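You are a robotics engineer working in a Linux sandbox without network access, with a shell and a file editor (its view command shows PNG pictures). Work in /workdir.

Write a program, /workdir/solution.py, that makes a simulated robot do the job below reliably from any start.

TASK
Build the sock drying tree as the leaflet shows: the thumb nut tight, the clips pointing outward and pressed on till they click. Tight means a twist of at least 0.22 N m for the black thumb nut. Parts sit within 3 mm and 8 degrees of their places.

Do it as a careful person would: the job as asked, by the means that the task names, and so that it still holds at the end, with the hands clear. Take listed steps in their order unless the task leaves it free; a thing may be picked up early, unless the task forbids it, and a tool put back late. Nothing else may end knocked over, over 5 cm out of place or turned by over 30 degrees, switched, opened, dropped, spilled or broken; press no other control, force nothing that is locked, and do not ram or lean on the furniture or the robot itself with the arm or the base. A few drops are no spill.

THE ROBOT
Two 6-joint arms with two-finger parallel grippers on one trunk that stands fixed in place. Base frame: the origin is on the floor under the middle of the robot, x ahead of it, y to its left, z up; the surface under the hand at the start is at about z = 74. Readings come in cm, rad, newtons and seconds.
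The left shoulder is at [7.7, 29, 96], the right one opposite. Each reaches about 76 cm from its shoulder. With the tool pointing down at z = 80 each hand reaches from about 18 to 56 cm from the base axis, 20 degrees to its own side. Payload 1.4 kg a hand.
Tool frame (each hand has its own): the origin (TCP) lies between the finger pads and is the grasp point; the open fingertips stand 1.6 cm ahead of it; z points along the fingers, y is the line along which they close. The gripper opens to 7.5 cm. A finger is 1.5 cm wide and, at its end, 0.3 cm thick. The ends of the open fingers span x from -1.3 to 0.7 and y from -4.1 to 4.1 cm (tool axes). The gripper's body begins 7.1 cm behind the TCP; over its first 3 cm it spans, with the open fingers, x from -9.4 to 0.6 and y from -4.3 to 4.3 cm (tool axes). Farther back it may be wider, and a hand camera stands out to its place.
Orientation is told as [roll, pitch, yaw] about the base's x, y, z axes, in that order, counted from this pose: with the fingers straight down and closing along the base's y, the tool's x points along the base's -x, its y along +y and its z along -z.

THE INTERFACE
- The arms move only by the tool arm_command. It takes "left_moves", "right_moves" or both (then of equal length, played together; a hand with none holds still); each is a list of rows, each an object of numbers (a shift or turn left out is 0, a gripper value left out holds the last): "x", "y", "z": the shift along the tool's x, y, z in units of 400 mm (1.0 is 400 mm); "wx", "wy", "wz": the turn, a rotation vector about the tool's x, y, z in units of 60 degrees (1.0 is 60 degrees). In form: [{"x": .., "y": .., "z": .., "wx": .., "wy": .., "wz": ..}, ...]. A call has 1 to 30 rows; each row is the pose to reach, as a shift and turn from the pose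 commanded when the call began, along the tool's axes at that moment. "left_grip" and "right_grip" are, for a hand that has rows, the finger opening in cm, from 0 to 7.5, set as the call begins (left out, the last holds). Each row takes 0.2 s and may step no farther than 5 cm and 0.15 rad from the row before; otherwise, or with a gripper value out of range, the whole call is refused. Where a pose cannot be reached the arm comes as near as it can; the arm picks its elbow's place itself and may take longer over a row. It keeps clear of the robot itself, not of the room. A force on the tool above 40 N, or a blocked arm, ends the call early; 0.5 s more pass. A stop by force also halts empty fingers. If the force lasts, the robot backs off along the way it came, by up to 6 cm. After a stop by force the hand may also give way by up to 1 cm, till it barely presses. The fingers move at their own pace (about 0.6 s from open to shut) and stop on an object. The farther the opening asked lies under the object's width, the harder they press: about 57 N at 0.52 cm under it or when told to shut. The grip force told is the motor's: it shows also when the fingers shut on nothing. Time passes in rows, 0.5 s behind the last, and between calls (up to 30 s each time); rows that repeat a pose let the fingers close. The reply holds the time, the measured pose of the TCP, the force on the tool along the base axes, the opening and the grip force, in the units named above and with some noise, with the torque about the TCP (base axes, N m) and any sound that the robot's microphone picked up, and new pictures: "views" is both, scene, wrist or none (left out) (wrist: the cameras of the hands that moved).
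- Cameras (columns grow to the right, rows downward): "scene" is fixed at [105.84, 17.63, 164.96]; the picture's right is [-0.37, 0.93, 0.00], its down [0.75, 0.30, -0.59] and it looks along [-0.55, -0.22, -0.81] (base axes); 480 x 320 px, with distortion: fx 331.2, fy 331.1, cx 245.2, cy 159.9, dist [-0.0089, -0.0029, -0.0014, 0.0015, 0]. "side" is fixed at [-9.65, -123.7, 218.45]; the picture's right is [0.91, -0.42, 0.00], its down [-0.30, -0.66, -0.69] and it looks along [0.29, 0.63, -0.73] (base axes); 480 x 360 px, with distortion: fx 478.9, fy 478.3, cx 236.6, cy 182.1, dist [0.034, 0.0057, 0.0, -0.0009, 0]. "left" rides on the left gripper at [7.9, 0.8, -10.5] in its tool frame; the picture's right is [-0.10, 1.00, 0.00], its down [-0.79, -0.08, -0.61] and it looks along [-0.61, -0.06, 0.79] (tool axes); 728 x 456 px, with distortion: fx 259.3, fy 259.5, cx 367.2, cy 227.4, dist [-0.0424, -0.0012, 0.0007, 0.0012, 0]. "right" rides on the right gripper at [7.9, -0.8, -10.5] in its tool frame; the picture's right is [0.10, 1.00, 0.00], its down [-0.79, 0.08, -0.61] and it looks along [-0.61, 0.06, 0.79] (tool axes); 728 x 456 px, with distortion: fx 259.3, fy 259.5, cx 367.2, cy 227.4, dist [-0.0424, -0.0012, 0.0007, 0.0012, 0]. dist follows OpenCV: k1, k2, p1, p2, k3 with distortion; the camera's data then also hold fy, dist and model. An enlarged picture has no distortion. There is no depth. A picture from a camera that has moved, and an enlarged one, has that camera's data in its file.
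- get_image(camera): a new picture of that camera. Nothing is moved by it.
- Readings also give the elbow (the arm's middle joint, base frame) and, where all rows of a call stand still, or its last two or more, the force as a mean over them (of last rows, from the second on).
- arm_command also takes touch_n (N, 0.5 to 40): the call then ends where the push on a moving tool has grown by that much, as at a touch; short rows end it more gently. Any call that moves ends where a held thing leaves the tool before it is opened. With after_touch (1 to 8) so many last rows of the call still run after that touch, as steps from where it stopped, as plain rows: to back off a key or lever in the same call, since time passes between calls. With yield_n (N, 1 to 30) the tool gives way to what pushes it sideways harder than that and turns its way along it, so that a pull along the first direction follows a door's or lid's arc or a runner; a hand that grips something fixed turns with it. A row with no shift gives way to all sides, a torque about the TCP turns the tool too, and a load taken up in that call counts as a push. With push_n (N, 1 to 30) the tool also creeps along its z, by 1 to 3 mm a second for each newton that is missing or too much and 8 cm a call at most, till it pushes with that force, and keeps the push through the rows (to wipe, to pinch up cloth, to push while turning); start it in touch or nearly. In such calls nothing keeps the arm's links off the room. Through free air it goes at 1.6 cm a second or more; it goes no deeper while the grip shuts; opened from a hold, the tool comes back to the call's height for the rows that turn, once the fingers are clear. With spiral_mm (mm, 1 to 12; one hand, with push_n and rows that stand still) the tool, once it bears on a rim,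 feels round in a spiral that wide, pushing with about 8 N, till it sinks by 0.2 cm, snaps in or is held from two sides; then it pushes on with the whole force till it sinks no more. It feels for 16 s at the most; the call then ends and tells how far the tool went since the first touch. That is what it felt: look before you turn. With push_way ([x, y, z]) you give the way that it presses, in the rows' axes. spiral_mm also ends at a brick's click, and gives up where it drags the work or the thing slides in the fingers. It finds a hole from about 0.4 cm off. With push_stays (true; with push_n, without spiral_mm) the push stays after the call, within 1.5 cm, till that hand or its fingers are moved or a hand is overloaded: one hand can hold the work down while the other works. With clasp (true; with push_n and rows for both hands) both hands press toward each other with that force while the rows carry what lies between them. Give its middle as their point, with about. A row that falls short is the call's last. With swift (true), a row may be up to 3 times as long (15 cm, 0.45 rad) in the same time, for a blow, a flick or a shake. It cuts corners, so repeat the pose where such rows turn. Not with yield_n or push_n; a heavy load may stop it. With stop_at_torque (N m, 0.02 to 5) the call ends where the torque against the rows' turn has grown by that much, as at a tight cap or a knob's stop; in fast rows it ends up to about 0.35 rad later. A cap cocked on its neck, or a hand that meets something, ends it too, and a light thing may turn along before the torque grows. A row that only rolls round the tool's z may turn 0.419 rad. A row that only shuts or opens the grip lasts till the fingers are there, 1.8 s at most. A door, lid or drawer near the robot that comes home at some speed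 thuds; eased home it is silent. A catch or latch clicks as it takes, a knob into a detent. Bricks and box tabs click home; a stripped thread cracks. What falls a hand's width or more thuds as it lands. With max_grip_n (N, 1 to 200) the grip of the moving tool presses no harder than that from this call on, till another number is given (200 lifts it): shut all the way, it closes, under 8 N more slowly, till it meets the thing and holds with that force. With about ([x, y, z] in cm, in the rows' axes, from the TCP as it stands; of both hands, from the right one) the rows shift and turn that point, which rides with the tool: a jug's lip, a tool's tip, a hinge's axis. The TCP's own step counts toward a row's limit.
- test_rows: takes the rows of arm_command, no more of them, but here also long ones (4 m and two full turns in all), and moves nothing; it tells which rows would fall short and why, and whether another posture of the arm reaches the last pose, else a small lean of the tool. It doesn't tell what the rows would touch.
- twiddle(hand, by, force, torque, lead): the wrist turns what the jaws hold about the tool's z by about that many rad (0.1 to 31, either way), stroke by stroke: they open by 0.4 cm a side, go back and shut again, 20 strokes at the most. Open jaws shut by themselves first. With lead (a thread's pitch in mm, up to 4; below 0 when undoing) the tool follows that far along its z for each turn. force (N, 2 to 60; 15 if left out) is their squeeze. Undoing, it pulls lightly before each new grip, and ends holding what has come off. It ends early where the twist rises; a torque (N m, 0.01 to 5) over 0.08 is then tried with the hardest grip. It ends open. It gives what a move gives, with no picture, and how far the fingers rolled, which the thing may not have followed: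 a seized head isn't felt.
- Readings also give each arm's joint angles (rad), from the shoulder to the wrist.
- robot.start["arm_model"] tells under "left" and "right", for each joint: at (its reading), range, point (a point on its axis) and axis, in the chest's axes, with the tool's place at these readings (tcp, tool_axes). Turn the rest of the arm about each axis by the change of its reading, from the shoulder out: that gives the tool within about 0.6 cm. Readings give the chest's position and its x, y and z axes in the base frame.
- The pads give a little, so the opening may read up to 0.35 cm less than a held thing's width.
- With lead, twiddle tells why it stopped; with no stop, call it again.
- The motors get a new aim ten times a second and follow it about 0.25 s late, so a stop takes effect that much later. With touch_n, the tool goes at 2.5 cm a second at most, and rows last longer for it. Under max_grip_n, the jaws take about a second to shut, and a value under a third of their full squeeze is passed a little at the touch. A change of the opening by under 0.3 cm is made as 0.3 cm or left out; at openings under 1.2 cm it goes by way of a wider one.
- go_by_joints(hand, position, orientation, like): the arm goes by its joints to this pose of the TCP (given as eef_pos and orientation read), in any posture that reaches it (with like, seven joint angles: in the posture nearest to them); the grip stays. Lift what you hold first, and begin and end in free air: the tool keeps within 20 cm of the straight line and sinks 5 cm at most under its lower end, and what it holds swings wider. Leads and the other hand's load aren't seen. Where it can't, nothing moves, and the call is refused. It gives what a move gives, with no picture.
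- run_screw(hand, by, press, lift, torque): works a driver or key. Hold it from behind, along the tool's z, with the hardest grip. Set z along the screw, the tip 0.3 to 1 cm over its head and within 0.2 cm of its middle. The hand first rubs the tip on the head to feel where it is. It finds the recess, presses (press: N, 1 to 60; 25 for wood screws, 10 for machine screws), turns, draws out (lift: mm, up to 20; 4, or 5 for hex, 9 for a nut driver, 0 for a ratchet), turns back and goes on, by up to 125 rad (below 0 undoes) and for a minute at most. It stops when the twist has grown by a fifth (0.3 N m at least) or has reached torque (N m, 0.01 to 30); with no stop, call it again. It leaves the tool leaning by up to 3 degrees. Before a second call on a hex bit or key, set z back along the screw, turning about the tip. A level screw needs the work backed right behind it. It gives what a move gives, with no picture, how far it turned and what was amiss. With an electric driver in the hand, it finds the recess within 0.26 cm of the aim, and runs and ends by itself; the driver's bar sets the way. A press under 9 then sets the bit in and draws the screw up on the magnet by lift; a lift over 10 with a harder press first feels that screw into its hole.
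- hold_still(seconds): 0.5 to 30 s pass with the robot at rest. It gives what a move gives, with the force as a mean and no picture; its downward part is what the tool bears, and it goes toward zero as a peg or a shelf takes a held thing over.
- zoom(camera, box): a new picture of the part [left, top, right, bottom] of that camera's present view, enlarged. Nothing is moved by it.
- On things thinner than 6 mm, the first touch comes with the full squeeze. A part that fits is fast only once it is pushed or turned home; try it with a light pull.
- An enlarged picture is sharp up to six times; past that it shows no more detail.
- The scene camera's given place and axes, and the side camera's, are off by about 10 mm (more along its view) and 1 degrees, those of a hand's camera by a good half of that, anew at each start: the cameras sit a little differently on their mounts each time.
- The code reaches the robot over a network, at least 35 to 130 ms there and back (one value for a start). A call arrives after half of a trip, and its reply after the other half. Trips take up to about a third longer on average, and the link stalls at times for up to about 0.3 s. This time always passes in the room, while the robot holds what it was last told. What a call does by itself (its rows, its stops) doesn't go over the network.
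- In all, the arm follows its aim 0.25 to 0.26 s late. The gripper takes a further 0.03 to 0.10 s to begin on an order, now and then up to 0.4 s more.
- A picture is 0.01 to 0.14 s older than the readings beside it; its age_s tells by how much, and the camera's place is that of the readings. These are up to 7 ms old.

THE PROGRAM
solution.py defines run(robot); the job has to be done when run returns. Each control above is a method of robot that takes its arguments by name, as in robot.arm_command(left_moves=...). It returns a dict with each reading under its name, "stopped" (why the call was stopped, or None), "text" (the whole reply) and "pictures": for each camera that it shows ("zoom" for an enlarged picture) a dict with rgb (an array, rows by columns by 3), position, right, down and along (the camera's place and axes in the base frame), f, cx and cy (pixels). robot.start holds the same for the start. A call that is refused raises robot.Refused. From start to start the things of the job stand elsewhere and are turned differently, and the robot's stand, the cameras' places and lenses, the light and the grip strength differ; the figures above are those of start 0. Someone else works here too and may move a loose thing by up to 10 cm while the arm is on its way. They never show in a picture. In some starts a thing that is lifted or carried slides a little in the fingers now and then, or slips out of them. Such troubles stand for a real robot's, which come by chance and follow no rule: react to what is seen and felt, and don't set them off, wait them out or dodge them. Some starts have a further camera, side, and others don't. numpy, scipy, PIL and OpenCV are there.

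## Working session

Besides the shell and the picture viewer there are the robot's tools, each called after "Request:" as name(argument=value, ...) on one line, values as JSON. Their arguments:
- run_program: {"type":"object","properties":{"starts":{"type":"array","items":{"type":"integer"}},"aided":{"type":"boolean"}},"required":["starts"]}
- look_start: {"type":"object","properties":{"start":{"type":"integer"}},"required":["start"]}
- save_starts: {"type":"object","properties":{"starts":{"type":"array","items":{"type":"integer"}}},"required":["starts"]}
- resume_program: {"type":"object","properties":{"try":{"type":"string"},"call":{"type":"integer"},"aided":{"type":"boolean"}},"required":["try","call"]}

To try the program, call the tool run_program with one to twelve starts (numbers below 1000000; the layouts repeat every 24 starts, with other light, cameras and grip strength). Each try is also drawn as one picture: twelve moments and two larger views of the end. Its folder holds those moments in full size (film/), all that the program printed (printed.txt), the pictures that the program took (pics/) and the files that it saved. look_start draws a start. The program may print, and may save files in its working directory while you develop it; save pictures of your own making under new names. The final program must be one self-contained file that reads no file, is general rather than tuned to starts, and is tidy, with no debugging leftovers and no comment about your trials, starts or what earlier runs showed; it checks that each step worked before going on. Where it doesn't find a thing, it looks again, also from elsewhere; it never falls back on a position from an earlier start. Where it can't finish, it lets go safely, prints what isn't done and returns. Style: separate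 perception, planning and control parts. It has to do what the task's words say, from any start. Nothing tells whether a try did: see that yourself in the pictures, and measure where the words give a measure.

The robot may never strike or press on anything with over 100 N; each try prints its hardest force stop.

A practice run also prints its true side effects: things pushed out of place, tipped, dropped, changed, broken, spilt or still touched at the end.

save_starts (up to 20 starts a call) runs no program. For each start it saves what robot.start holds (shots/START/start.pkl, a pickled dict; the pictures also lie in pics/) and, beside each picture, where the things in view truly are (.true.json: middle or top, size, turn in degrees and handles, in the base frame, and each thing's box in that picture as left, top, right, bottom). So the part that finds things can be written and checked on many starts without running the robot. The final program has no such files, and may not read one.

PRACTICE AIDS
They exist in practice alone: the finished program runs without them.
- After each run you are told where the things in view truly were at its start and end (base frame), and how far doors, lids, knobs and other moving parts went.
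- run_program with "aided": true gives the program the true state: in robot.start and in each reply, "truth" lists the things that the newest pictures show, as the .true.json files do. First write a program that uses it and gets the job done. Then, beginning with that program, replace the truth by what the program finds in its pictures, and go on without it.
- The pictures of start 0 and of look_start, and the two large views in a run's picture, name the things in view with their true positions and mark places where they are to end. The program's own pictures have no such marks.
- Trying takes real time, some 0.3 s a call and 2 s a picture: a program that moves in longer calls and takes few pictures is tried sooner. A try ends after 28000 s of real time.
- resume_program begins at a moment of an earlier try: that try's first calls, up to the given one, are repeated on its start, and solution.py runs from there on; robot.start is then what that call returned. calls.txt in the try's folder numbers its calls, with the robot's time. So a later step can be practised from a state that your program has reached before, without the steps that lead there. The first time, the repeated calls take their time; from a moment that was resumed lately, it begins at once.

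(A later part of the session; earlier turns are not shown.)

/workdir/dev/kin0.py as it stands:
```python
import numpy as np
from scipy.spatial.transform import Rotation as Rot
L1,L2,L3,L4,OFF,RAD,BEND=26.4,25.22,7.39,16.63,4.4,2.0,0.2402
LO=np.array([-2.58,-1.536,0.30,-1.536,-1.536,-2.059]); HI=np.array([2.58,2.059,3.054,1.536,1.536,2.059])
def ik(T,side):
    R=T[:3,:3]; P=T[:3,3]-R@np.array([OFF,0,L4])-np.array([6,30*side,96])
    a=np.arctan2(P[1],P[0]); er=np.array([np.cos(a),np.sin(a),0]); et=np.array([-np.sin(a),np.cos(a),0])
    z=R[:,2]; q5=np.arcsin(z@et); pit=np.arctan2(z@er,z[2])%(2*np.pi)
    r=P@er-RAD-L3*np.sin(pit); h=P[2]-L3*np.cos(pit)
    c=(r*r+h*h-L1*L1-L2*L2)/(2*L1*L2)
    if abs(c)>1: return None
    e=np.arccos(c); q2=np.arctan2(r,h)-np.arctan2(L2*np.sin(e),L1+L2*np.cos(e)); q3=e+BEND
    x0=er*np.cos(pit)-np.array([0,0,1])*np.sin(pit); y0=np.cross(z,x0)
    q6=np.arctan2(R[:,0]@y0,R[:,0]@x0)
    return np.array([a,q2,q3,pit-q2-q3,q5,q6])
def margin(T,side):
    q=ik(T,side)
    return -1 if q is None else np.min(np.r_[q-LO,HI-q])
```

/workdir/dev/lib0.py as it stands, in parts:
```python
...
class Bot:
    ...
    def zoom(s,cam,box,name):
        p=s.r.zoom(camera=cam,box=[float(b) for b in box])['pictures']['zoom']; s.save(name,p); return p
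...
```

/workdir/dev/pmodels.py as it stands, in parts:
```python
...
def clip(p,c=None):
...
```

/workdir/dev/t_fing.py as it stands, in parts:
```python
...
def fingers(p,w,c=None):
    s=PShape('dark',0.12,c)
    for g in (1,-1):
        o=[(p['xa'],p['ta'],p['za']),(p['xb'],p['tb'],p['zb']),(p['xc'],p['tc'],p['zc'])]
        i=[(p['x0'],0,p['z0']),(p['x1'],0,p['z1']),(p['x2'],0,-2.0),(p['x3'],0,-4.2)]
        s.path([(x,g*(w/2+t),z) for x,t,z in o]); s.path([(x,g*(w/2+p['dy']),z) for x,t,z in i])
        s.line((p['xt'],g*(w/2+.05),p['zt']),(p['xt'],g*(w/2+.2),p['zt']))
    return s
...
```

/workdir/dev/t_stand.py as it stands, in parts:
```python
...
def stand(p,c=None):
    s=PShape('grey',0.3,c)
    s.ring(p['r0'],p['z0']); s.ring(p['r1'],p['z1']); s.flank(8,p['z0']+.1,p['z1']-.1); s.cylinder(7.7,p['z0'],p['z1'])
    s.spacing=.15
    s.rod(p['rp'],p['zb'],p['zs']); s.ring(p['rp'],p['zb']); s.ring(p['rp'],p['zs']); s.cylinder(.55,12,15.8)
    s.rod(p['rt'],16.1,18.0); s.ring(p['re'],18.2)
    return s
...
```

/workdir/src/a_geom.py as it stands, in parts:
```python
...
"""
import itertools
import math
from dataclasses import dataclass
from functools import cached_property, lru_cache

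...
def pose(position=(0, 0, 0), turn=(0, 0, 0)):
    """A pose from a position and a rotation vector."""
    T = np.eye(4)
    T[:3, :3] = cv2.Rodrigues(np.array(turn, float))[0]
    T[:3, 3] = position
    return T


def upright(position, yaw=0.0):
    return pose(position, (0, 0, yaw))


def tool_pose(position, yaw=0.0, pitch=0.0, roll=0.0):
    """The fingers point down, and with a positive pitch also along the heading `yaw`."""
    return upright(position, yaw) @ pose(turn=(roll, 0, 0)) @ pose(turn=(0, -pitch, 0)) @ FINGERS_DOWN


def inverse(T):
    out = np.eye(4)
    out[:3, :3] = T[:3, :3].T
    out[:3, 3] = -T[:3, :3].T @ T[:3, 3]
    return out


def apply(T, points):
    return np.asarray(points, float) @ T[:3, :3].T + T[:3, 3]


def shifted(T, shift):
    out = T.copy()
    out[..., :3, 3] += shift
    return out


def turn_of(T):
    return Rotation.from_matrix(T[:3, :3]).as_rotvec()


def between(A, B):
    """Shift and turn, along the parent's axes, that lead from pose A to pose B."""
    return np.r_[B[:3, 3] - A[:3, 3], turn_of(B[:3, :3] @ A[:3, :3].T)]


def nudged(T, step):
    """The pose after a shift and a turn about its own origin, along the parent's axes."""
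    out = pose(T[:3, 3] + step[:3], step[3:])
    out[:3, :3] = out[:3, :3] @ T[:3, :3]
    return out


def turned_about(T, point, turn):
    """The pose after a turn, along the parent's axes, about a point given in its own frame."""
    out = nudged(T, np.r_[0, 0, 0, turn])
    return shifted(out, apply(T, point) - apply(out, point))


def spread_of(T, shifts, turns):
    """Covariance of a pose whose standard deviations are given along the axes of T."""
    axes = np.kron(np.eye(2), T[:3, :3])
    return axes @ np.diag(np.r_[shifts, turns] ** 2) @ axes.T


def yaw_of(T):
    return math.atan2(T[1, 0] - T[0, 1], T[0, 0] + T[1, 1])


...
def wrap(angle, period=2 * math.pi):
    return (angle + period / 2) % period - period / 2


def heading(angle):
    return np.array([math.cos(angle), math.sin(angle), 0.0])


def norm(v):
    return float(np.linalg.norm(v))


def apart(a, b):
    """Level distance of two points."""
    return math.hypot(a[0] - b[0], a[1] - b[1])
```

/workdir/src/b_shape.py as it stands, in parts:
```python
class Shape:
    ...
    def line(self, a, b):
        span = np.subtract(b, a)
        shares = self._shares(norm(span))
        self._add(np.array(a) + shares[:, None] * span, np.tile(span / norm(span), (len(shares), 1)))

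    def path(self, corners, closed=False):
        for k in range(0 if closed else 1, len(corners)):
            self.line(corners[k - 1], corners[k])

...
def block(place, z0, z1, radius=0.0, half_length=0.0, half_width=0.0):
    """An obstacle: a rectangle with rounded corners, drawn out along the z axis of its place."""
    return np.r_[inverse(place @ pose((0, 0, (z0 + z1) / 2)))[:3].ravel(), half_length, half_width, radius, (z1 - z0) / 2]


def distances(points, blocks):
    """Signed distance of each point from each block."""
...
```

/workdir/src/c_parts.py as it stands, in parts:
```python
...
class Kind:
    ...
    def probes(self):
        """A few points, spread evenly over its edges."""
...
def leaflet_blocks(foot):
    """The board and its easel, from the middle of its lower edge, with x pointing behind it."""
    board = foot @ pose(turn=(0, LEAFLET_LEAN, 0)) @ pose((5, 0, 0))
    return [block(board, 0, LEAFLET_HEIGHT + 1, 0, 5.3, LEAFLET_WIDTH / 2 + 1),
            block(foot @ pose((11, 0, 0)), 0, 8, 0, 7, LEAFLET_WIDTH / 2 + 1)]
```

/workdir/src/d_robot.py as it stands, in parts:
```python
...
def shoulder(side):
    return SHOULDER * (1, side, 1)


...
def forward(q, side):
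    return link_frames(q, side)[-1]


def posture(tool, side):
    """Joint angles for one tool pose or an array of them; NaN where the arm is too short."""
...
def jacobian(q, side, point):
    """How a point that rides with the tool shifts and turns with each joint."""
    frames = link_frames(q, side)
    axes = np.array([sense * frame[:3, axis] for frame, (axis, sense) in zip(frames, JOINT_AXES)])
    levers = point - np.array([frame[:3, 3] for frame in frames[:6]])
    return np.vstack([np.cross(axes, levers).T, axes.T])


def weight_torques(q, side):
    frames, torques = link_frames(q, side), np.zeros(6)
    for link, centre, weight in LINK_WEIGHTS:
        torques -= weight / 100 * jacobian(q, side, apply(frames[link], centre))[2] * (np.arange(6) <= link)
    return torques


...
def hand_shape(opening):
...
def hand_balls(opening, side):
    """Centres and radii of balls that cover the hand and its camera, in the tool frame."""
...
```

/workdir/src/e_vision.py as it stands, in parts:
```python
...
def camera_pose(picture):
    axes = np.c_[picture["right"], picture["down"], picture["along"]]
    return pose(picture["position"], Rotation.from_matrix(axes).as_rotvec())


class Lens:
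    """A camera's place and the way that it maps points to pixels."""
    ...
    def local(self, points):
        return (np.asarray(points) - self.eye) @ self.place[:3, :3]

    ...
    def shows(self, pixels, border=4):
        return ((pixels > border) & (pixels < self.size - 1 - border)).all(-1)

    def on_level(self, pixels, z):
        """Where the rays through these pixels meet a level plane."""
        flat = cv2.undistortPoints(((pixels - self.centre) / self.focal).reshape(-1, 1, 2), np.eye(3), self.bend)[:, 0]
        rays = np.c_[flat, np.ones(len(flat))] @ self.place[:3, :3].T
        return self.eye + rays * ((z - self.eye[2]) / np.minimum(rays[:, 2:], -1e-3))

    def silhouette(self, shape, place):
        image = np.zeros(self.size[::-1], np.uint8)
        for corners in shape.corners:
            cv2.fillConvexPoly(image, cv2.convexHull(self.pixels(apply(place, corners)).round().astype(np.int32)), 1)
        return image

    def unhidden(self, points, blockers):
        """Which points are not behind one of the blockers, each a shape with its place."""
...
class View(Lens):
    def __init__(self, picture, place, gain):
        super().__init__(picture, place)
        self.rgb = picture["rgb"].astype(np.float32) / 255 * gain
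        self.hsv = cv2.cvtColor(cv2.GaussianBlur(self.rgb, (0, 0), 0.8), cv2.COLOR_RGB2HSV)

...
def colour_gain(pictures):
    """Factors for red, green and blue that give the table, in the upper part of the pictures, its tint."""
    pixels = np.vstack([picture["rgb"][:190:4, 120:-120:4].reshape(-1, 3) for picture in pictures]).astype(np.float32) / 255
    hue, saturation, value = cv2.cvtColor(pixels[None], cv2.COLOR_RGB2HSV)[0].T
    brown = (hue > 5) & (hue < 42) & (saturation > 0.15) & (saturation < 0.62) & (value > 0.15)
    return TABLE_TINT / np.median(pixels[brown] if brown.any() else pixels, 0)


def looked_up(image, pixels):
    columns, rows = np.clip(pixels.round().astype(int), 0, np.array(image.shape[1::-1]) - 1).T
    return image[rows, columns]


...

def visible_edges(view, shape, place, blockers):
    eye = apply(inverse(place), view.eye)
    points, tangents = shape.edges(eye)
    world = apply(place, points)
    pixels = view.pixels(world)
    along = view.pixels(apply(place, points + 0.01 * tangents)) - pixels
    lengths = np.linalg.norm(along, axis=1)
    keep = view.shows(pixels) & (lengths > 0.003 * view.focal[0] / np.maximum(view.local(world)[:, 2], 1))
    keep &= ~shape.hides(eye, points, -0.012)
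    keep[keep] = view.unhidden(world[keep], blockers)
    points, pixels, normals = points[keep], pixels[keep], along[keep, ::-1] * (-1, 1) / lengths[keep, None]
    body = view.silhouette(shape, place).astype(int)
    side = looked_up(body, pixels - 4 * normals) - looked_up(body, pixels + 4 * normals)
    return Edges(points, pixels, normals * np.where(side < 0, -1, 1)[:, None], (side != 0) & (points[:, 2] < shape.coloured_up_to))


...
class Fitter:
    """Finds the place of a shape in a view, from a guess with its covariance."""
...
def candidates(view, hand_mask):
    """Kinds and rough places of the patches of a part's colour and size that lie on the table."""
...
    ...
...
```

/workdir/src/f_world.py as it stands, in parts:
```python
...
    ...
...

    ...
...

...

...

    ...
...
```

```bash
    grid = view.pixels(axis[:, None] + aside[:, None] * heading(towards + math.pi / 2)).astype(np.float32)
    profile = cv2.remap(view.rgb, grid, None, cv2.INTER_LINEAR, borderMode=cv2.BORDER_REPLICATE)
    strength = np.linalg.norm(np.median(gaussian_filter1d(profile, 3, axis=1, order=1), axis=0), axis=1) ** 0.5
    strength = strength / strength.mean() - 1
    shifts, scores, radius = np.arange(-0.1, 0.1, 0.005), [], 1 / math.sqrt(3)
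    for yaw in yaws:
        corners = wrap(yaw + np.arange(30, 360, 60) * DEG - towards)
        corners = corners[np.abs(corners) < 120 * DEG - math.asin(0.5 / away)]
        across = radius * np.sin(corners) * away / (away - radius * np.cos(corners))
        scores.append(np.interp(shifts[:, None] + across, aside, strength).sum(1).max())
    return np.array(scores)


class TableMap:
    """Where the table's top is, and where the leaflet stands on it, from views of it."""

    CELL, ORIGIN, SIZE = 0.5, np.array([10.0, -80.0]), (180, 320)

    def __init__(self, views):
        cells = np.stack(np.meshgrid(*map(np.arange, self.SIZE), indexing="ij"), -1)
        points = np.concatenate([self.ORIGIN + cells * self.CELL, np.full((*self.SIZE, 1), TABLE)], -1).reshape(-1, 3)
        table, white = np.zeros((2, len(points)), bool)
        for view, hand_mask in views:
            pixels = view.pixels(points)
            seen = view.shows(pixels) & (looked_up(hand_mask, pixels) == 0)
            table |= seen & looked_up(view.mask("table"), pixels)
            white |= seen & looked_up(view.mask("white"), pixels)
        table = cv2.morphologyEx(table.reshape(self.SIZE).astype(np.uint8), cv2.MORPH_OPEN, np.ones((5, 5)))
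        self.leaflet = self._find_leaflet(table, white.reshape(self.SIZE) & (table == 0))
        _, labels, stats, _ = cv2.connectedComponentsWithStats(table)
        top = binary_fill_holes(labels == 1 + stats[1:, 4].argmax()) if len(stats) > 1 else table
        self.inland = cv2.distanceTransform(np.pad(top, 1).astype(np.uint8), cv2.DIST_L2, 5)[1:-1, 1:-1] * self.CELL

    def _find_leaflet(self, table, white):
        """The straight edge, as wide as the leaflet, with table before it and white behind it."""
        reach = int(LEAFLET_WIDTH / 2 / self.CELL) + 8
        x, y = np.mgrid[-reach:reach + 1, -reach:reach + 1] * self.CELL
        best, foot = 0.55, None
        for yaw in np.arange(-60, 61, 2) * DEG:
            behind, along = x * math.cos(yaw) + y * math.sin(yaw), np.abs(y * math.cos(yaw) - x * math.sin(yaw))
            strips = [((np.abs(behind - middle) < 1) & (along < LEAFLET_WIDTH / 2)).astype(np.float32) for middle in (-1, 1)]
            shares = [cv2.filter2D(image.astype(np.float32), -1, strip / strip.sum(), borderType=cv2.BORDER_CONSTANT)
                      for image, strip in zip((table, white), strips)]
            score = shares[0] * shares[1]
            if score.max() > best:
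                best = score.max()
                foot = upright((*(self.ORIGIN + np.array(np.unravel_index(score.argmax(), self.SIZE)) * self.CELL), TABLE), yaw)
        return foot

    def from_edge(self, points):
        """How far these points lie from the edge of the table's top."""
        return looked_up(self.inland.T, (np.asarray(points)[..., :2] - self.ORIGIN) / self.CELL)


E
cat > src/f_world.py <<'E'
@dataclass(eq=False)
class Thing:
    kind: Kind
    place: np.ndarray
    slot: slice                 # its share of the estimator's state
    mounted: bool = False
    sightings: int = 0

    @property
    def middle(self):
        return apply(self.place, self.kind.middle)


class World:
    """A Kalman filter for the places of the things and for the errors of each arm's readings.

    An arm's true joint angles are the readings plus an offset, a sag under its own weight, and a
    wobble that fades as it moves on. Its camera sits a little off the given mount.
    """

    OFFSET, SAG, WOBBLE, MOUNT, PER_ARM, MOST_THINGS = 0, 6, 12, 18, 24, 24
    SAG_MEAN = np.array([0, 0.04, 0.06, 0.4, 0.4, 0]) * DEG
    WOBBLE_SIZE = np.array([0.08, 0.08, 0.08, 0.13, 0.13, 0.15]) * DEG

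    def __init__(self, mounts):
        self.mounts, self.things = dict(mounts), []
        self.errors = {name: np.r_[np.zeros(6), self.SAG_MEAN, np.zeros(6)] for name in SIDES}
        arm = np.r_[np.array([1, 1.5, 1.5, 2.5, 2, 2]) * DEG, self.SAG_MEAN * 0.8, self.WOBBLE_SIZE, [0.4] * 3, [0.6 * DEG] * 3]
        self.covariance = np.diag(np.r_[arm, arm, np.zeros(6 * self.MOST_THINGS)] ** 2)
        self.table = None

    def _share(self, name, part):
        first = self.PER_ARM * list(SIDES).index(name) + part
        return slice(first, first + 6)

    def joint_errors(self, name, q):
        offset, sag, wobble = self.errors[name].reshape(3, 6)
        return offset + sag * weight_torques(q, SIDES[name]) + wobble

    def tool(self, name, q):
        """The true pose of the tool at these readings."""
        return forward(q + self.joint_errors(name, q), SIDES[name])

    def arm_moved(self, name, change):
        if change > 5e-4:
            kept, wobble = 0.9 * math.exp(-change / 0.25), self._share(name, self.WOBBLE)
            self.errors[name][self.WOBBLE:] *= kept
            self.covariance[wobble] *= kept
            self.covariance[:, wobble] *= kept
            self.covariance[wobble, wobble] += np.diag((1 - kept ** 2) * self.WOBBLE_SIZE ** 2)

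    def loose(self, kind=None):
        return [thing for thing in self.things if not thing.mounted and kind in (None, thing.kind)]

    def mounted(self, kind):
        return [thing for thing in self.things if thing.mounted and thing.kind is kind]

    def add(self, kind, place, shifts, turns, mounted=False):
        taken = {thing.slot.start for thing in self.things}
        first = next(k for k in range(2 * self.PER_ARM, len(self.covariance), 6) if k not in taken)
        thing = Thing(kind, place, slice(first, first + 6), mounted)
        self.covariance[thing.slot] = self.covariance[:, thing.slot] = 0
        self.things.append(thing)
        self.doubt(thing, shifts, turns)
        return thing

    def doubt(self, thing, shifts, turns):
        """Allows for a move of the thing, by so much along and about the base's axes."""
        self.covariance[thing.slot, thing.slot] += np.diag(np.r_[shifts, turns[:2], turns[2] * (thing.kind.period > 0)] ** 2)

    def _sensitivity(self, name, q, thing):
        """How each state shifts and turns the thing, or else the fingers, in the eyes of a camera."""
        rows, tool = np.zeros((6, len(self.covariance))), self.tool(name, q)
        point = (thing.place if thing else tool)[:3, 3]
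        lever, axes = point - (tool @ self.mounts[name])[:3, 3], tool[:3, :3]
        rows[:, self._share(name, self.MOUNT)] = -np.block([[axes, np.cross(axes.T, lever).T], [0 * axes, axes]])
        if thing:
            joints = jacobian(q + self.joint_errors(name, q), SIDES[name], point)
            rows[:, self._share(name, self.OFFSET)] = rows[:, self._share(name, self.WOBBLE)] = -joints
            rows[:, self._share(name, self.SAG)] = -joints * weight_torques(q, SIDES[name])
            rows[:, thing.slot] = np.eye(6)
        return rows

    def spread(self, name, q, thing=None):
        rows = self._sensitivity(name, q, thing)
        return rows @ self.covariance @ rows.T

    def learn(self, name, q, fit, thing=None):
        """Takes in the fit of a thing, or else of the fingers, seen from the hand's camera."""
        rows = self._sensitivity(name, q, thing)
        miss = between(thing.place if thing else self.tool(name, q), fit.place)
        cross = self.covariance @ rows.T
        gain = cross @ np.linalg.inv(np.eye(6) + fit.information @ rows @ cross)
        change = gain @ (fit.information @ miss + fit.pull)
        self.covariance -= gain @ fit.information @ cross.T
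        self.covariance = (self.covariance + self.covariance.T) / 2
        for arm in SIDES:
            self.errors[arm] += change[self._share(arm, 0).start:self._share(arm, self.MOUNT).start]
            self.mounts[arm] = nudged(self.mounts[arm], change[self._share(arm, self.MOUNT)])
        for each in self.things:
            each.place = nudged(each.place, change[each.slot])
        if thing:
            thing.sightings += 1


E
```

```text
(no output)
```

```bash
cd /workdir; cat > src/g_eyes.py <<'E'
class Eyes:
    """Takes pictures with the hands' cameras and keeps the world up to date with them."""

    def __init__(self, robot, world):
        self.robot, self.world = robot, world
        self.gains = {name: colour_gain([robot.start["pictures"][name]]) for name in SIDES}

    def lens(self, hand, tool=None):
        """The hand's camera, where it is now or where it would be with the tool at a pose."""
        tool = hand.tool if tool is None else tool
        return Lens(self.robot.start["pictures"][hand.name], tool @ self.world.mounts[hand.name])

    def _view(self, hand, picture):
        hand.note_camera(camera_pose(picture))
        return View(picture, self.lens(hand).place, self.gains[hand.name])

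    def wide_picture(self, hand):
        DEV.call()  # dev
        return self.robot.get_image(camera=hand.name)["pictures"][hand.name]

    def closeup(self, hand, points, slack):
        """An enlarged view of these points with some room round them; None if they don't show."""
        lens = self.lens(hand)
        pixels = lens.pixels(points)
        shown = lens.shows(pixels)
        if shown.mean() < 0.25:
            return None
        room = slack * lens.focal[0] / np.median(lens.local(points)[shown, 2]) + 3
        low, high = pixels[shown].min(0) - room, pixels[shown].max(0) + room
        size = lens.size * np.clip(((high - low) / lens.size).max(), 1 / 6, 0.98)
        corner = np.clip((low + high - size) / 2, 0, lens.size - size)
        DEV.call()  # dev
        return self._view(hand, self.robot.zoom(camera=hand.name, box=np.r_[corner, corner + size].round(1).tolist())["pictures"]["zoom"])

    def blockers(self, hand, without=None, tool=None):
        tool = hand.tool if tool is None else tool
        found = [(hand_shape(round(hand.width, 2)), tool)]
        found += [(thing.kind.shape, thing.place) for thing in self.world.things if thing is not without]
        if hand.held and hand.held is not without:
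            found.append((hand.held.kind.shape, tool @ hand.held.place))
        return found

    def sight_fingers(self, hand):
        """Finds out how the camera sits on the hand."""
        shape = hand_shape(round(hand.width, 2))
        view = self.closeup(hand, apply(hand.tool, shape.points), 0.5)
        fit = Fitter(view, shape, []).fit(hand.tool, self.world.spread(hand.name, hand.q))
        DEV.fit("fingers", view, shape, hand.tool, self.world.spread(hand.name, hand.q), [], None, fit)  # dev
        if fit.good:
            self.world.learn(hand.name, hand.q, fit)
        return fit.good

    def sight(self, hand, thing, starts=(), moved=None):
        """Measures a thing where it is believed to be; failing that, allows for a move (shifts, turns)."""
        world, shape = self.world, thing.kind.shape
        spread = world.spread(hand.name, hand.q, thing)
        slack = min(2.0, 0.5 + 2 * math.sqrt(spread[:2, :2].trace()) + (moved[0][0] if moved else 0))
        view = self.closeup(hand, apply(starts[0] if starts else thing.place, thing.kind.probes), slack)
        if view is None:
            return False
        fitter = Fitter(view, shape, self.blockers(hand, thing))
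        fit = fitter.fit(thing.place, spread, starts)
        DEV.fit(thing.kind.name, view, shape, thing.place, spread, fitter.blockers, starts, fit)  # dev
        if moved and not (fit.good and fit.outline > 0.75):
            wider = fitter.fit(thing.place, spread + spread_of(np.eye(4), *moved), starts)
            DEV.fit(thing.kind.name + " moved", view, shape, thing.place, spread + spread_of(np.eye(4), *moved), fitter.blockers, starts, wider)  # dev
            if wider.good and wider.merit > fit.merit + 0.1:
                world.doubt(thing, *moved)
                fit = wider
        if fit.good:
            world.learn(hand.name, hand.q, fit, thing)
        return fit.good

    def sight_held(self, hand):
        """Measures how the held part sits in the fingers. It can slide along them and swing between them."""
        held, tool = hand.held, hand.tool
        shape, guess = held.kind.shape, tool @ held.place
        view = self.closeup(hand, apply(guess, held.kind.probes), 0.8)
        if view is None:
            return False
        fitter, pad = Fitter(view, shape, self.blockers(hand, held)), apply(inverse(held.place), (0, 0, 1))
        lever = np.kron([[0, 1], [0, 0]], np.cross(np.eye(3), guess[:3, 3] - apply(guess, pad)).T) + np.eye(6)
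        spread = lever @ spread_of(tool, (0.25, 0.06, 0.25), np.array([2, 5, 3]) * DEG) @ lever.T
        fit = fitter.fit(guess, spread)
        DEV.fit("held " + held.kind.name, view, shape, guess, spread, fitter.blockers, None, fit)  # dev
        if not (fit.good and fit.outline > 0.75):
            swung = [turned_about(guess, pad, angle * DEG * tool[:3, 1]) for angle in (-25, -12, 0, 12, 25)]
            fit = max(fit, fitter.fit(guess, 3 * spread, swung), key=lambda each: each.merit)
            DEV.fit("held swung " + held.kind.name, view, shape, guess, 3 * spread, fitter.blockers, swung, fit)  # dev
        if fit.good:
            place = fit.place
            if not held.kind.period:
                place = place @ upright((0, 0, 0), -yaw_of(inverse(guess) @ place))
            held.place = inverse(tool) @ place
        return fit.good

    def hex_scores(self, hand, stand, yaws):
        view = self.closeup(hand, apply(stand.place, np.linspace(POST_TOP, HEX_TOP, 9)[:, None] * UP), 0.8)
        scores = hex_scores(view, stand.place, yaws, self.blockers(hand, stand)) if view else np.zeros(len(yaws))
        DEV.hexagon(view, stand, yaws, scores, self.blockers(hand, stand))  # dev
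        return scores

    def covered(self, hand, view):
        """The part of a view that the hand, its load and the tree take up."""
        mask = np.zeros(view.size[::-1], np.uint8)
        tree = [(thing.kind.shape, thing.place) for thing in self.world.things if thing.mounted]
        load = [(hand.held.kind.shape, hand.tool @ hand.held.place)] if hand.held else []
        for shape, place in [(hand_shape(round(hand.width, 2)), hand.tool)] + load + tree:
            mask |= view.silhouette(shape, place)
        return cv2.dilate(mask, np.ones((7, 7)))

    def glance(self, hand, picture=None, again=0):
        """Brings the loose things in line with a wide view: measures new ones, and so many known ones again."""
        view = self._view(hand, picture or self.wide_picture(hand))
        covered, matched = self.covered(hand, view), []
        found = [(kind, view.pixels(apply(place, kind.middle)), yaw_of(place)) for kind, place in candidates(view, covered)]
        DEV.glance(view, covered, found)  # dev
        for kind, pixel, yaw in sorted(found, key=lambda each: (each[0].count, -each[0].length)):
            middle = self.lens(hand).on_level(pixel[None], TABLE + kind.middle[2])[0]
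            if min(apart(middle, shoulder(side)) for side in SIDES.values()) > 80 or self.world.mounted(kind) and kind.count == 1:
                continue
            thing = self._known(hand, kind, middle, yaw, matched)
            if thing is None:
                thing = self._register(hand, kind, middle, yaw)
            elif again > 0 and (kind.count == 1 or thing.sightings < 3):
                again -= self.sight(hand, thing, [shifted(thing.place, (middle - thing.middle) * (1, 1, 0))])
            matched += [thing] if thing else []
        self._forget_absent(hand, view, covered, matched)

    def _known(self, hand, kind, middle, yaw, matched):
        for thing in sorted(self.world.loose(kind), key=lambda each: apart(each.middle, middle)):
            doubt = math.sqrt(self.world.spread(hand.name, hand.q, thing)[:2, :2].trace())
            aligned = kind.period < 3 or abs(wrap(yaw - yaw_of(thing.place), math.pi)) < 25 * DEG
            if thing not in matched and aligned and apart(thing.middle, middle) < 1.5 + 0.08 * kind.length + 2.5 * doubt:
                return thing
        return None

    def _register(self, hand, kind, middle, yaw):
        yaws = [yaw, yaw + math.pi] if kind.period > 3 else np.arange(0, kind.period + 1e-6, 12 * DEG)[:5]
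        starts = [upright((*middle[:2], TABLE), each) @ pose((-kind.middle[0], 0, 0)) for each in yaws]
        thing = self.world.add(kind, starts[0], (5, 5, 0.01), np.array([0.05, 0.05, 15]) * DEG)
        view = self.closeup(hand, np.vstack([apply(start, kind.probes) for start in starts]), 1.2)
        spread = self.world.spread(hand.name, hand.q, thing)
        fitter = view and Fitter(view, kind.shape, self.blockers(hand, thing))
        fit = view and fitter.fit(starts[0], spread, starts)
        DEV.fit("new " + kind.name, view, kind.shape, starts[0], spread, fitter and fitter.blockers, starts, fit)  # dev
        if not (fit and fit.good and fit.outline > 0.65):
            self.world.things.remove(thing)
            return None
        thing.place = upright((*fit.place[:2, 3], TABLE), yaw_of(fit.place))
        self.world.learn(hand.name, hand.q, fit, thing)
        for twin in self.world.loose(kind):
            if twin is not thing and apart(twin.middle, thing.middle) < 2.5:
                self.world.things.remove(twin)
        return thing

    def _forget_absent(self, hand, view, covered, matched):
        lens, table = self.lens(hand), view.mask("table")
        for thing in self.world.loose():
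            pixels = lens.pixels((apply(thing.place, thing.kind.probes) + thing.middle) / 2)
            sure = self.world.spread(hand.name, hand.q, thing)[:2, :2].trace() < 0.3 ** 2
            if thing not in matched and sure and lens.shows(pixels).all() and not looked_up(covered, pixels).any():
                if looked_up(table, pixels).mean() > 0.85:
                    DEV.log("gone", thing.kind.name, thing.middle)  # dev
                    self.world.things.remove(thing)
        for kind in KINDS:
            held = hand.held is not None and hand.held.kind is kind
            spare = len(self.world.loose(kind)) + len(self.world.mounted(kind)) + held - kind.count
            fresh = [thing for thing in matched if thing.kind is kind and thing.sightings == 1]
            unseen = [thing for thing in self.world.loose(kind) if thing not in matched]
            unseen.sort(key=lambda thing: min((apart(thing.middle, each.middle) for each in fresh), default=0))
            for thing in unseen[:max(0, spare)]:
                DEV.log("surplus", thing.kind.name, thing.middle)  # dev
                self.world.things.remove(thing)

    def map_table(self, shots):
        """From wide pictures, each with its hand and that hand's readings."""
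        views = []
        for hand, q, picture in shots:
            tool = self.world.tool(hand.name, q)
            view = View(picture, self.lens(hand, tool).place, self.gains[hand.name])
            views.append((view, cv2.dilate(view.silhouette(hand_shape(7.5), tool), np.ones((7, 7)))))
        self.world.table = TableMap(views)


E
cat > src/h_plan.py <<'E'
# ======================================================================================
# Planning: grasps, places to put things down, and ways that keep clear
# ======================================================================================

@dataclass(eq=False)
class Grasp:
    tool: np.ndarray        # in the part's frame
    width: float
    opening: float
    cost: float
    exact: bool = True      # fit for mounting the part, not only for carrying it
    rise: float = 3.5       # length of the straight way down to it


@dataclass(eq=False)
class Seat:
    """A place in the tree, with the heights above it at which the part's bore has to find something."""
    anchor: Thing
    offset: np.ndarray
    gates: tuple

    @property
    def place(self):
        return self.anchor.place @ self.offset


@dataclass
class Transfer:
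    hand: "Hand"
    thing: Thing
    grasp: Grasp
    goal: object            # a seat, or a place on the table
    cost: float


def pinch(at, lowest, yaw, pitch, roll=0.0):
    """The tool pose with the pads at a point seen from above and the fingertips at a height."""
    tool = tool_pose((0, 0, 0), yaw, pitch, roll)
    tips = apply(tool, [(x, 0, FINGER_TIP) for x in (-FINGER_FRONT, FINGER_FRONT)])
    pad = apply(tool, (0, 0, 1.1))
    return shifted(tool, (at[0] - pad[0], at[1] - pad[1], lowest - tips[:, 2].min()))


@lru_cache
def grasps_of(kind):
    pitches, yaws = np.arange(-10, 46, 5) * DEG, np.arange(0, 360, 15) * DEG

    def effort(pitch):
        return ((pitch - 3 * DEG) / (18 * DEG)) ** 2

    if kind in (ARM, CLIP):
        spots, width, steepest = ((3.7, 4.7), 1.16, 26 * DEG) if kind is ARM else ((1.15,), 1.25, 21 * DEG)
        found = [Grasp(pinch((x, 0), 0.22, flip, pitch), width, 3.0, effort(pitch) + flip / 4 + 0.1 * k, pitch < steepest)
                 for k, x in enumerate(spots) for flip in (0, math.pi) for pitch in pitches]
        return found + [Grasp(pinch(kind.middle, 0.22, flip + skew * DEG, pitch), width, 3 + abs(skew) / 25, effort(pitch) + abs(skew) / 8, False)
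                        for skew in (-55, -40, -20, 0, 20, 40, 55) for flip in (0, math.pi) for pitch in pitches[2:]]
    lowest, width, steepest, rise = {STAND: (10.3, 1.57, 0, 9.0), DRIP: (1.2, 2.98, 0, 4.0), HUB: (2.25, 2.0, 26 * DEG, 4.0),
                                     CLAMP: (0.72, 3.0, 26 * DEG, 3.5), NUT: (0.55, 3.15, 1 * DEG, 3.5)}[kind]
    found = [Grasp(pinch((0, 0), lowest, yaw, pitch), width, width + 2.2, effort(pitch), -DEG < pitch < steepest, rise)
             for yaw in yaws for pitch in pitches[1:]]
    if kind is DRIP:
        found += [Grasp(upright((0, 0, 0), yaw) @ pinch((0, sign * 5.9), 0.6, 0, pitch, -sign * 13 * DEG), 0.27, 2.4, 2 * effort(pitch))
                  for yaw in yaws for sign in (1, -1) for pitch in pitches[1:7]]
    return found


class Planner:
    TRAVEL_MARGIN, GRASP_MARGIN = 2.0, 0.3
    CANOPY = {STAND: 1.0, DRIP: 1.0, HUB: 1.0, ARM: 11.8, CLAMP: 11.8, NUT: 11.8, CLIP: 16.0}  # tree's radius at that step

    def __init__(self, world, hands):
        self.world, self.hands = world, hands
        self.site = None        # the stand's place to be, while it is not yet there
        self.random = np.random.default_rng(0)

    def obstacles(self, hand, without=()):
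        blocks = [SHOULDER_BEAM, TRUNK, block(pose((14, -42 * hand.side, 0)), 89, 140, 0, 22, 17)]
        if self.world.table is None:
            return blocks + [block(pose((60, 0, 0)), 0, TABLE + STUD_TOP, 0, 40, 90), block(pose((80, 0, 0)), 0, 106, 0, 20, 90)]
        if self.world.table.leaflet is not None:
            blocks += leaflet_blocks(self.world.table.leaflet)
        return blocks + [each for thing in self.world.things if thing not in without for each in thing.kind.blocks(thing.place)]

    def future_tree(self, kind):
        if self.site is None:
            return []
        return STAND.blocks(self.site) + [block(self.site, POST_TOP, POST_TOP + 2.5, self.CANOPY[kind])]

    def corridor(self):
        """The strip of table over which the stand will slide."""
        if self.site is None:
            return []
        start, end = self.world.loose(STAND)[0].place[:3, 3], self.site[:3, 3]
        return [block(upright((start + end) / 2, math.atan2(*(end - start)[1::-1])), 0, 5, 8.0, apart(start, end) / 2)]

    @staticmethod
    def clearance(tools, balls, blocks):
        """For each tool pose, the least room between the balls and the blocks or the table."""
        centres = balls[:, :3] @ tools[:, :3, :3].swapaxes(1, 2) + tools[:, None, :3, 3]
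        room = np.minimum(distances(centres, blocks).min(-1), centres[..., 2] - TABLE + 0.15)
        return (room - balls[:, 3]).min(-1)

    @staticmethod
    def balls(hand, opening, held=None):
        balls = hand_balls(round(opening, 1), hand.side)
        return np.vstack([balls, np.c_[apply(held.place, held.kind.probes), np.zeros(len(held.kind.probes))]]) if held else balls

    def strain(self, hand, tools):
        """Grows as the postures for these poses come near the arm's limits; infinite beyond them."""
        q = posture(tools, hand.side) - self.world.errors[hand.name][:6]
        room = np.minimum(q - JOINT_LOW, JOINT_HIGH - q)
        cost = (np.maximum(0.4 - room, 0) ** 2).sum(-1) * 20 + 0.2 * q[..., 5] ** 2
        return np.where((room > 0.08).all(-1), cost, np.inf)

    def _line_strain(self, hand, tools, rise):
        return np.maximum(self.strain(hand, tools), self.strain(hand, shifted(tools, np.multiply.outer(rise, UP))))

    def _line_clear(self, hand, tool, rise, opening, blocks):
        tools = np.array([shifted(tool, height * UP) for height in np.linspace(0, rise, 2 + int(rise / 1.5))])
        return self.clearance(tools, self.balls(hand, opening), blocks).min() > self.GRASP_MARGIN

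    def picks(self, hand, kind, place, grasps, blocks):
        """The strain of each of the grasps that can be had on a part at a place."""
        strains = self._line_strain(hand, place @ np.array([grasp.tool for grasp in grasps]), [grasp.rise for grasp in grasps])
        return {grasp: strain for grasp, strain in zip(grasps, strains)
                if strain < np.inf and self._line_clear(hand, place @ grasp.tool, grasp.rise, grasp.opening, blocks)}

    def best_seat(self, hand, kind, seats, tool, width, blocks):
        """The least straining seat, with that strain, that a part held in this way can be put on."""
        rise = seats[0].gates[0] + 1.0
        strains = self._line_strain(hand, np.array([seat.place for seat in seats]) @ tool, rise)
        for k in np.argsort(strains):
            if strains[k] < np.inf and self._line_clear(hand, seats[k].place @ tool, rise, width + 0.8, blocks):
                return seats[k], strains[k]
        return None

    def mountings(self, kind, seats):
        """For each hand, the grasps with which it can mount the part, each with its best seat and strain."""
        found = {}
        for hand in self.hands:
            blocks = self.obstacles(hand, [seat.anchor for seat in seats if kind is CLIP] + self.world.loose(STAND) * (self.site is not None))
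            options = {grasp: self.best_seat(hand, kind, seats, grasp.tool, grasp.width, blocks) for grasp in grasps_of(kind) if grasp.exact}
            found[hand] = {grasp: option for grasp, option in options.items() if option}
        return found

    def direct(self, things, mountings):
        """The best way to take one of the things straight to a seat."""
        found = [Transfer(hand, thing, grasp, options[grasp][0], strain + 2 * options[grasp][1] + 2 * grasp.cost)
                 for hand, options in mountings.items() if options for thing in things
                 for grasp, strain in self.picks(hand, thing.kind, thing.place, list(options), self.obstacles(hand, [thing])).items()]
        return min(found, key=lambda transfer: transfer.cost, default=None)

    def in_the_way(self, thing):
        """Whether a part lies in the stand's path, or out of reach once the tree stands."""
        if distances(apply(thing.place, thing.kind.probes), self.corridor()).min() < 1.5:
            return True
        gone = [thing] + self.world.loose(STAND)
        for hand in self.hands:
            picks = self.picks(hand, thing.kind, thing.place, grasps_of(thing.kind), self.obstacles(hand, gone) + self.future_tree(thing.kind))
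            if sum(strain + grasp.cost < 5 for grasp, strain in picks.items()) >= 3:
                return False
        return apart(thing.middle, self.site[:3, 3]) < 32

    def free_places(self, kind, without):
        """Places on the table with room for a part."""
        yaws = np.arange(0, 360, 20) * DEG
        spots = np.array([(x, y, TABLE) for x in np.arange(24, 62, 3.0) for y in np.arange(-66, 67, 3.0)])
        turns = np.array([upright((0, 0, 0), yaw) @ pose((-kind.middle[0], 0, 0)) for yaw in yaws])
        places = shifted(np.tile(turns, (len(spots), 1, 1)), np.repeat(spots, len(turns), 0))
        outline = kind.probes[ConvexHull(kind.probes[:, :2]).vertices]
        points = np.vstack([outline, kind.middle]) @ places[:, :3, :3].swapaxes(1, 2) + places[:, None, :3, 3]
        room = distances(points, self.obstacles(self.hands[0], without) + self.corridor()).min((1, 2))
        room = np.minimum(room, self.world.table.from_edge(points.reshape(-1, 3)).reshape(len(places), -1).min(1) - 1)
        return places[room > 2.8], room[room > 2.8]

    def staging(self, thing, mountings):
        """The best way to lay a part down where it can be taken for mounting, or else nearer to that."""
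        kind, ways = thing.kind, []
        places, room = self.free_places(kind, [thing])
        blocks = {hand: self.obstacles(hand, [thing]) for hand in self.hands}
        onward = self._onward_costs(kind, places, mountings) + np.maximum(5 - room, 0) * 0.5
        onward += np.linalg.norm(places[:, :2, 3] - thing.place[:2, 3], axis=1) / 25
        for hand in self.hands:
            picks = self.picks(hand, kind, thing.place, grasps_of(kind), blocks[hand])
            for grasp in sorted(picks, key=lambda each: picks[each] + each.cost)[:12]:
                costs = picks[grasp] + grasp.cost + self._line_strain(hand, places @ grasp.tool, grasp.rise) + onward
                ways += [(costs[k], hand, grasp, k) for k in np.argsort(costs)[:400] if costs[k] < np.inf]

        @lru_cache(maxsize=None)
        def serves(k):
            return any(len(self.picks(hand, kind, places[k], list(options), blocks[hand] + self.future_tree(kind))) >= 2
                       for hand, options in mountings.items() if options)

        for cost, hand, grasp, k in sorted(ways, key=lambda way: way[0]):
            if self._line_clear(hand, places[k] @ grasp.tool, grasp.rise, grasp.opening, blocks[hand]) and serves(k):
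                return Transfer(hand, thing, grasp, places[k], cost)
        return None

    def _onward_costs(self, kind, places, mountings):
        costs = np.full(len(places), np.inf)
        for hand, options in mountings.items():
            for grasp in sorted(options, key=lambda each: each.cost + options[each][1])[:40]:
                costs = np.minimum(costs, self.strain(hand, places @ grasp.tool) + grasp.cost + options[grasp][1])
        tree = self.world.loose(STAND)[0].place if self.site is None else self.site
        middles = places[:, :3, :3] @ kind.middle + places[:, :3, 3]
        return costs + np.maximum(self.CANOPY[kind] + 13 - np.linalg.norm(middles[:, :2] - tree[:2, 3], axis=1), 0)

    def viewpoint(self, hand, eyes, entry, anchor):
        """A tool pose near the entry from which the anchor shows well past the hand and its load."""
        tools = np.array([shifted(entry, entry[:3, :2] @ (back, aside) * (1, 1, 0) + up * UP) for back in (-3, 0, 3, 6)
                          for aside in (-13, -8, -4, 0, 4, 8, 13) for up in (0.5, 3)])
        usable = (self.strain(hand, tools) < np.inf) & (self.clearance(tools, self.balls(hand, hand.width, hand.held), self.obstacles(hand)) > 1.0)
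        points = apply(anchor.place, anchor.kind.probes)

        def worth(tool):
            lens = eyes.lens(hand, tool)
            shown = lens.shows(lens.pixels(points)) & lens.unhidden(points, eyes.blockers(hand, anchor, tool))
            return shown.mean() - 0.03 * norm(tool[:3, 3] - entry[:3, 3])

        return max(tools[usable], key=worth, default=entry)

    def route(self, hand, goal):
        """Postures from where the hand is to the goal posture, with room to spare between them."""
        balls, blocks = self.balls(hand, max(hand.width, hand.opening), hand.held), np.array(self.obstacles(hand))
        errors = self.world.joint_errors(hand.name, hand.q)
        ends = np.array([hand.q, goal])
        end_tools = forward(ends + errors, hand.side)
        end_room = self.clearance(end_tools, balls, blocks)

        def free(postures):
            tools = forward(postures + errors, hand.side)
            gone = np.linalg.norm(tools[:, None, :3, 3] - end_tools[:, :3, 3], axis=-1)
            return self.clearance(tools, balls, blocks) > np.minimum(self.TRAVEL_MARGIN, (end_room + 0.2 * gone - 0.15).min(1))

        def open_between(a, b):
            return free(np.linspace(a, b, 3 + int(np.abs(b - a) @ (45, 45, 30, 25, 20, 12) / 1.5))).all()

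        if open_between(*ends):
            return list(ends)
        lifted = posture(np.array([shifted(tool, h * UP) for tool in end_tools for h in (2, 5, 9, 14, 19)]), hand.side) - errors
        for scatter, count in ((0.2, 120), (0.35, 200), (0.5, 300)):
            noise = self.random.normal(0, scatter, (count, 6)) * (0.8, 1, 1, 0.6, 0.2, 0.8) - (0, 0.6 * scatter, 0, 0, 0, 0)
            noise[:, 3] -= noise[:, 1] + noise[:, 2]
            nodes = np.vstack([lifted, ends[0] + self.random.uniform(-0.1, 1.1, (count, 1)) * (ends[1] - ends[0]) + noise])
            nodes = nodes[((nodes > JOINT_LOW + 0.06) & (nodes < JOINT_HIGH - 0.06)).all(1)]
            nodes = np.vstack([ends, nodes[free(nodes)]])
            way = self._shortest(nodes, forward(nodes, hand.side), open_between)
            if way:
                return way
        return None

    @staticmethod
    def _shortest(nodes, tools, open_between):
        """From the first node to the second; a link is only checked once the shortest way runs over it."""
        marks = np.c_[tools[:, :3, 3], 12 * tools[:, :3, 2], 6 * tools[:, :3, 0]]
        lengths, checked = np.linalg.norm(marks[:, None] - marks, axis=-1) + 1, set()
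        for _ in range(500):
            before = dijkstra(lengths, indices=0, return_predecessors=True)[1]
            way = [1]
            while way[-1] > 0:
                way.append(before[way[-1]])
            if way[-1] < 0:
                return None
            for a, b in zip(way, way[1:]):
                if (a, b) not in checked and not open_between(nodes[a], nodes[b]):
                    lengths[a, b] = lengths[b, a] = np.inf
                    break
                checked.add((a, b))
            else:
                return list(nodes[way[::-1]])
        return None


E
cat > src/i_hand.py <<'E'
# ======================================================================================
# Control: one arm with its gripper
# ======================================================================================

class Trouble(Exception):
    """A step went wrong in a way that another try may mend."""


@dataclass
class Held:
    kind: Kind
    place: np.ndarray       # in the tool frame
    width: float


class Hand:
    """Moves the true tool pose. Friction makes each joint trail its aim; that lag is learnt and added to the aim."""

    STEP_NOISE = 1.2e-3
    JOINT_SETS = [np.array(chosen) for chosen in itertools.product((False, True), repeat=6)][1:]

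    def __init__(self, robot, world, name):
        self.robot, self.world, self.name, self.side = robot, world, name, SIDES[name]
        self.held, self.q = None, posture(self.read_tool(robot.start, name), self.side)
        self.given_mount = world.mounts[name]
        self._note(robot.start)
        self.aim, self.opening, self.aim_known = self.q.copy(), self.width, True
        self.lag = np.array([FRICTION_LAG, -FRICTION_LAG])      # when rising, when falling

    @staticmethod
    def read_tool(reply, name):
        return pose(reply[name + "_eef_pos"], Rotation.from_euler("xyz", reply[name + "_orientation"]).as_rotvec()) @ FINGERS_DOWN

    @property
    def tool(self):
        return self.world.tool(self.name, self.q)

    @property
    def load(self):
        """The place of the held part."""
        return self.tool @ self.held.place

    def _note_tool(self, reading):
        q = posture(reading, self.side)
        if np.isfinite(q).all():
            self.world.arm_moved(self.name, np.abs(q - self.q).max())
            self.q = q

    def note_camera(self, reading):
        tool = reading @ inverse(self.given_mount)
        if norm(tool[:3, 3] - forward(self.q, self.side)[:3, 3]) > 0.03:
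            self._note_tool(tool)

    def _note(self, reply):
        self._note_tool(self.read_tool(reply, self.name))
        self.width, self.report = reply[self.name + "_grip_width"], reply["text"]
        self.force = np.array(reply.get(self.name + "_mean force", reply[self.name + "_force"]))

    def _call(self, control, **arguments):
        DEV.call()  # dev
        try:
            reply = control(**arguments)
        except self.robot.Refused as refusal:
            raise Trouble(f"the {self.name} arm refused a move: {refusal}") from refusal
        self._note(reply)
        DEV.reply(self, reply)  # dev
        return reply

    def _send(self, aims, opening=None, **options):
        """Plays a list of aims, with rows added where they lie too far apart."""
        rows, last = [], self.aim
        for aim in aims:
            step = between(forward(last, self.side), forward(aim, self.side))
            rows += list(np.linspace(last, aim, 2 + int(max(norm(step[:3]) / 4.2, norm(step[3:]) / 0.135)))[1:])
            last = aim
        if opening is not None:
            self.opening = options[self.name + "_grip"] = float(opening)
        for first in range(0, len(rows), 30):
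            chunk = np.clip(rows[first:first + 30], JOINT_LOW - (0, 0, 0.1, 0, 0, 0), JOINT_HIGH)
            steps = inverse(forward(self.aim, self.side)) @ forward(chunk, self.side)
            moves = [dict(zip(("x", "y", "z", "wx", "wy", "wz"), np.r_[T[:3, 3] / 40, turn_of(T) / (60 * DEG)].tolist())) for T in steps]
            reply = self._call(self.robot.arm_command, **{self.name + "_moves": moves}, **options)
            self.aim = chunk[-1]
            if reply["stopped"]:
                self.aim, self.aim_known = self.q.copy(), False
                raise Trouble(f"the {self.name} arm was stopped: {reply['stopped']}")
            if self.held and self.opening < self.held.width and self.width < 0.4 * self.held.width - 0.02:
                raise Trouble(f"the {self.held.kind.name} slipped out of the {self.name} hand")

    def readings_for(self, tool):
        true = posture(tool, self.side)
        if not np.isfinite(true).all():
            raise Trouble(f"the {self.name} arm can't reach a pose")
        return true - self.world.joint_errors(self.name, true)

    def _push_offset(self, q, force):
        """The part of the aim that makes the tool push with a force."""
        return jacobian(q, self.side, forward(q, self.side)[:3, 3])[:3].T @ force / 100 / STIFFNESS

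    def follow(self, postures, opening=None, force=None, learn=0.6, rest=0):
        """Takes the readings through the postures, pushing with a force if one is given."""
        aims, passed, start = [], self.q, self.q
        sense = np.zeros(6)
        for q in postures:
            moving = np.abs(q - passed) > 6e-4
            sense, passed = np.where(moving, np.sign(q - passed), sense), np.where(moving, q, passed)
            aim = q + self.lag.mean(0) + sense * (self.lag[0] - self.lag[1]) / 2
            aims.append(aim if force is None else aim + self._push_offset(q, force))
        self._send(aims + aims[-1:] * rest, opening)
        DEV.follow(self, start, postures[-1], sense)  # dev
        if learn and force is None and self.aim_known:
            stuck = np.abs(self.q - start) < 4e-4
            for row, way in enumerate((1, -1)):
                change = np.clip(self.aim - self.q - self.lag[row], -6e-3, 6e-3) * np.where(stuck, 0.9, learn)
                self.lag[row] += np.where(sense == way, change, 0)
            self.lag = np.clip(self.lag, [-0.6 * FRICTION_LAG, -4 * FRICTION_LAG], [4 * FRICTION_LAG, 0.6 * FRICTION_LAG])

    def travel(self, corners, opening=None):
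        pace, postures = 2.2 if self.held else 3.4, []
        for a, b in zip(corners, corners[1:]):
            step = between(forward(a, self.side), forward(b, self.side))
            postures += list(np.linspace(a, b, 2 + int(max(norm(step[:3]) / pace, norm(step[3:]) / 0.11)))[1:])
        before = postures[-2] if len(postures) > 1 else corners[0]
        self.follow(postures[:-1] + [before + share * (postures[-1] - before) for share in (0.6, 0.9, 1)], opening, learn=0.3)

    def glide(self, goal, pace=0.5, start=None, **options):
        """Takes the tool along a straight line."""
        start = self.tool if start is None else start
        step = between(start, goal)
        count = 1 + int(max(norm(step[:3]) / pace, norm(step[3:]) / 0.08))
        self.follow([self.readings_for(nudged(start, step * k / count)) for k in range(1, count + 1)], **options)

    def settle(self, goal, point=(0, 0, 1), tolerance=0.04, tries=6):
        """Brings a point of the tool to its place in the goal pose, moving as few joints as that takes."""
        weights = np.array([1, 1, 0.35, 4, 4, 3])
        for attempt in range(tries + 1):
            tool = self.tool
            miss = np.r_[apply(goal, point) - apply(tool, point), between(tool, goal)[3:]] * weights
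            DEV.note("settle", attempt, miss / weights * [10, 10, 10, 57, 57, 57])  # dev
            if norm(miss) < tolerance * (1 + 0.12 * attempt) or attempt == tries:
                return norm(miss)
            rows = jacobian(self.q, self.side, apply(tool, point)) * weights[:, None]
            best, step = np.inf, np.zeros(6)
            for chosen in self.JOINT_SETS:
                change = np.linalg.lstsq(rows[:, chosen], miss, rcond=None)[0]
                left = norm(rows[:, chosen] @ change - miss) ** 2 + (self.STEP_NOISE * norm(rows[:, chosen])) ** 2
                if left < best:
                    best, step = left, np.zeros(6)
                    step[chosen] = change
            self.follow([self.q + step])

    def grip(self, opening):
        """Opens or shuts the fingers with the arm slack where it is."""
        rows = 2 + int(abs(opening - self.width) / 2.5)
        self._send([self.q + self.lag.mean(0)] * rows, opening)

    def twiddle(self, by, **options):
        reply = self._call(self.robot.twiddle, hand=self.name, by=by, **options)
        self.aim, self.aim_known, self.opening = self.q.copy(), False, self.width
        return reply

    def reset_aim(self):
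        """After a call that left the aim unknown, sets it anew. The hand must be in free air."""
        tool = forward(self.q, self.side)
        angles = Rotation.from_matrix((tool @ FINGERS_DOWN)[:3, :3]).as_euler("xyz")
        aim = self.q.copy()
        self._call(self.robot.go_by_joints, hand=self.name, position=tool[:3, 3].tolist(), orientation=angles.tolist())
        self.aim, self.aim_known = aim, True


E
cat > src/j_job.py <<'E'
# ======================================================================================
# The job
# ======================================================================================

class Job:
    SURVEY = ((-25, 33, 103, 0, 8, 0), (-22, 42, 105, 10, 28, 8), (15, 42, 105, -15, 28, -8), (20, 33, 102, 15, 5, 0),
              (0, 35, 100, 60, 5, 8), (-20, 36, 100, -60, 8, -10))      # bearing, radius, height, yaw, pitch, roll
    SITE = np.array([35.6, 3.0, TABLE])
    NUDGED = ((0.7, 0.7, 0), np.array([0, 0, 8]) * DEG)

    def __init__(self, robot):
        start = robot.start
        self.world = World({name: inverse(Hand.read_tool(start, name)) @ camera_pose(start["pictures"][name]) for name in SIDES})
        self.hands = [Hand(robot, self.world, name) for name in SIDES]
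        self.eyes, self.planner = Eyes(robot, self.world), Planner(self.world, self.hands)
        self.active, self.hex_yaw = None, 0.0

    # ---- getting about

    @staticmethod
    def lookout(hand, bearing, radius, height, yaw, pitch, roll):
        """A pose given from the hand's shoulder, with angles in degrees that count outward."""
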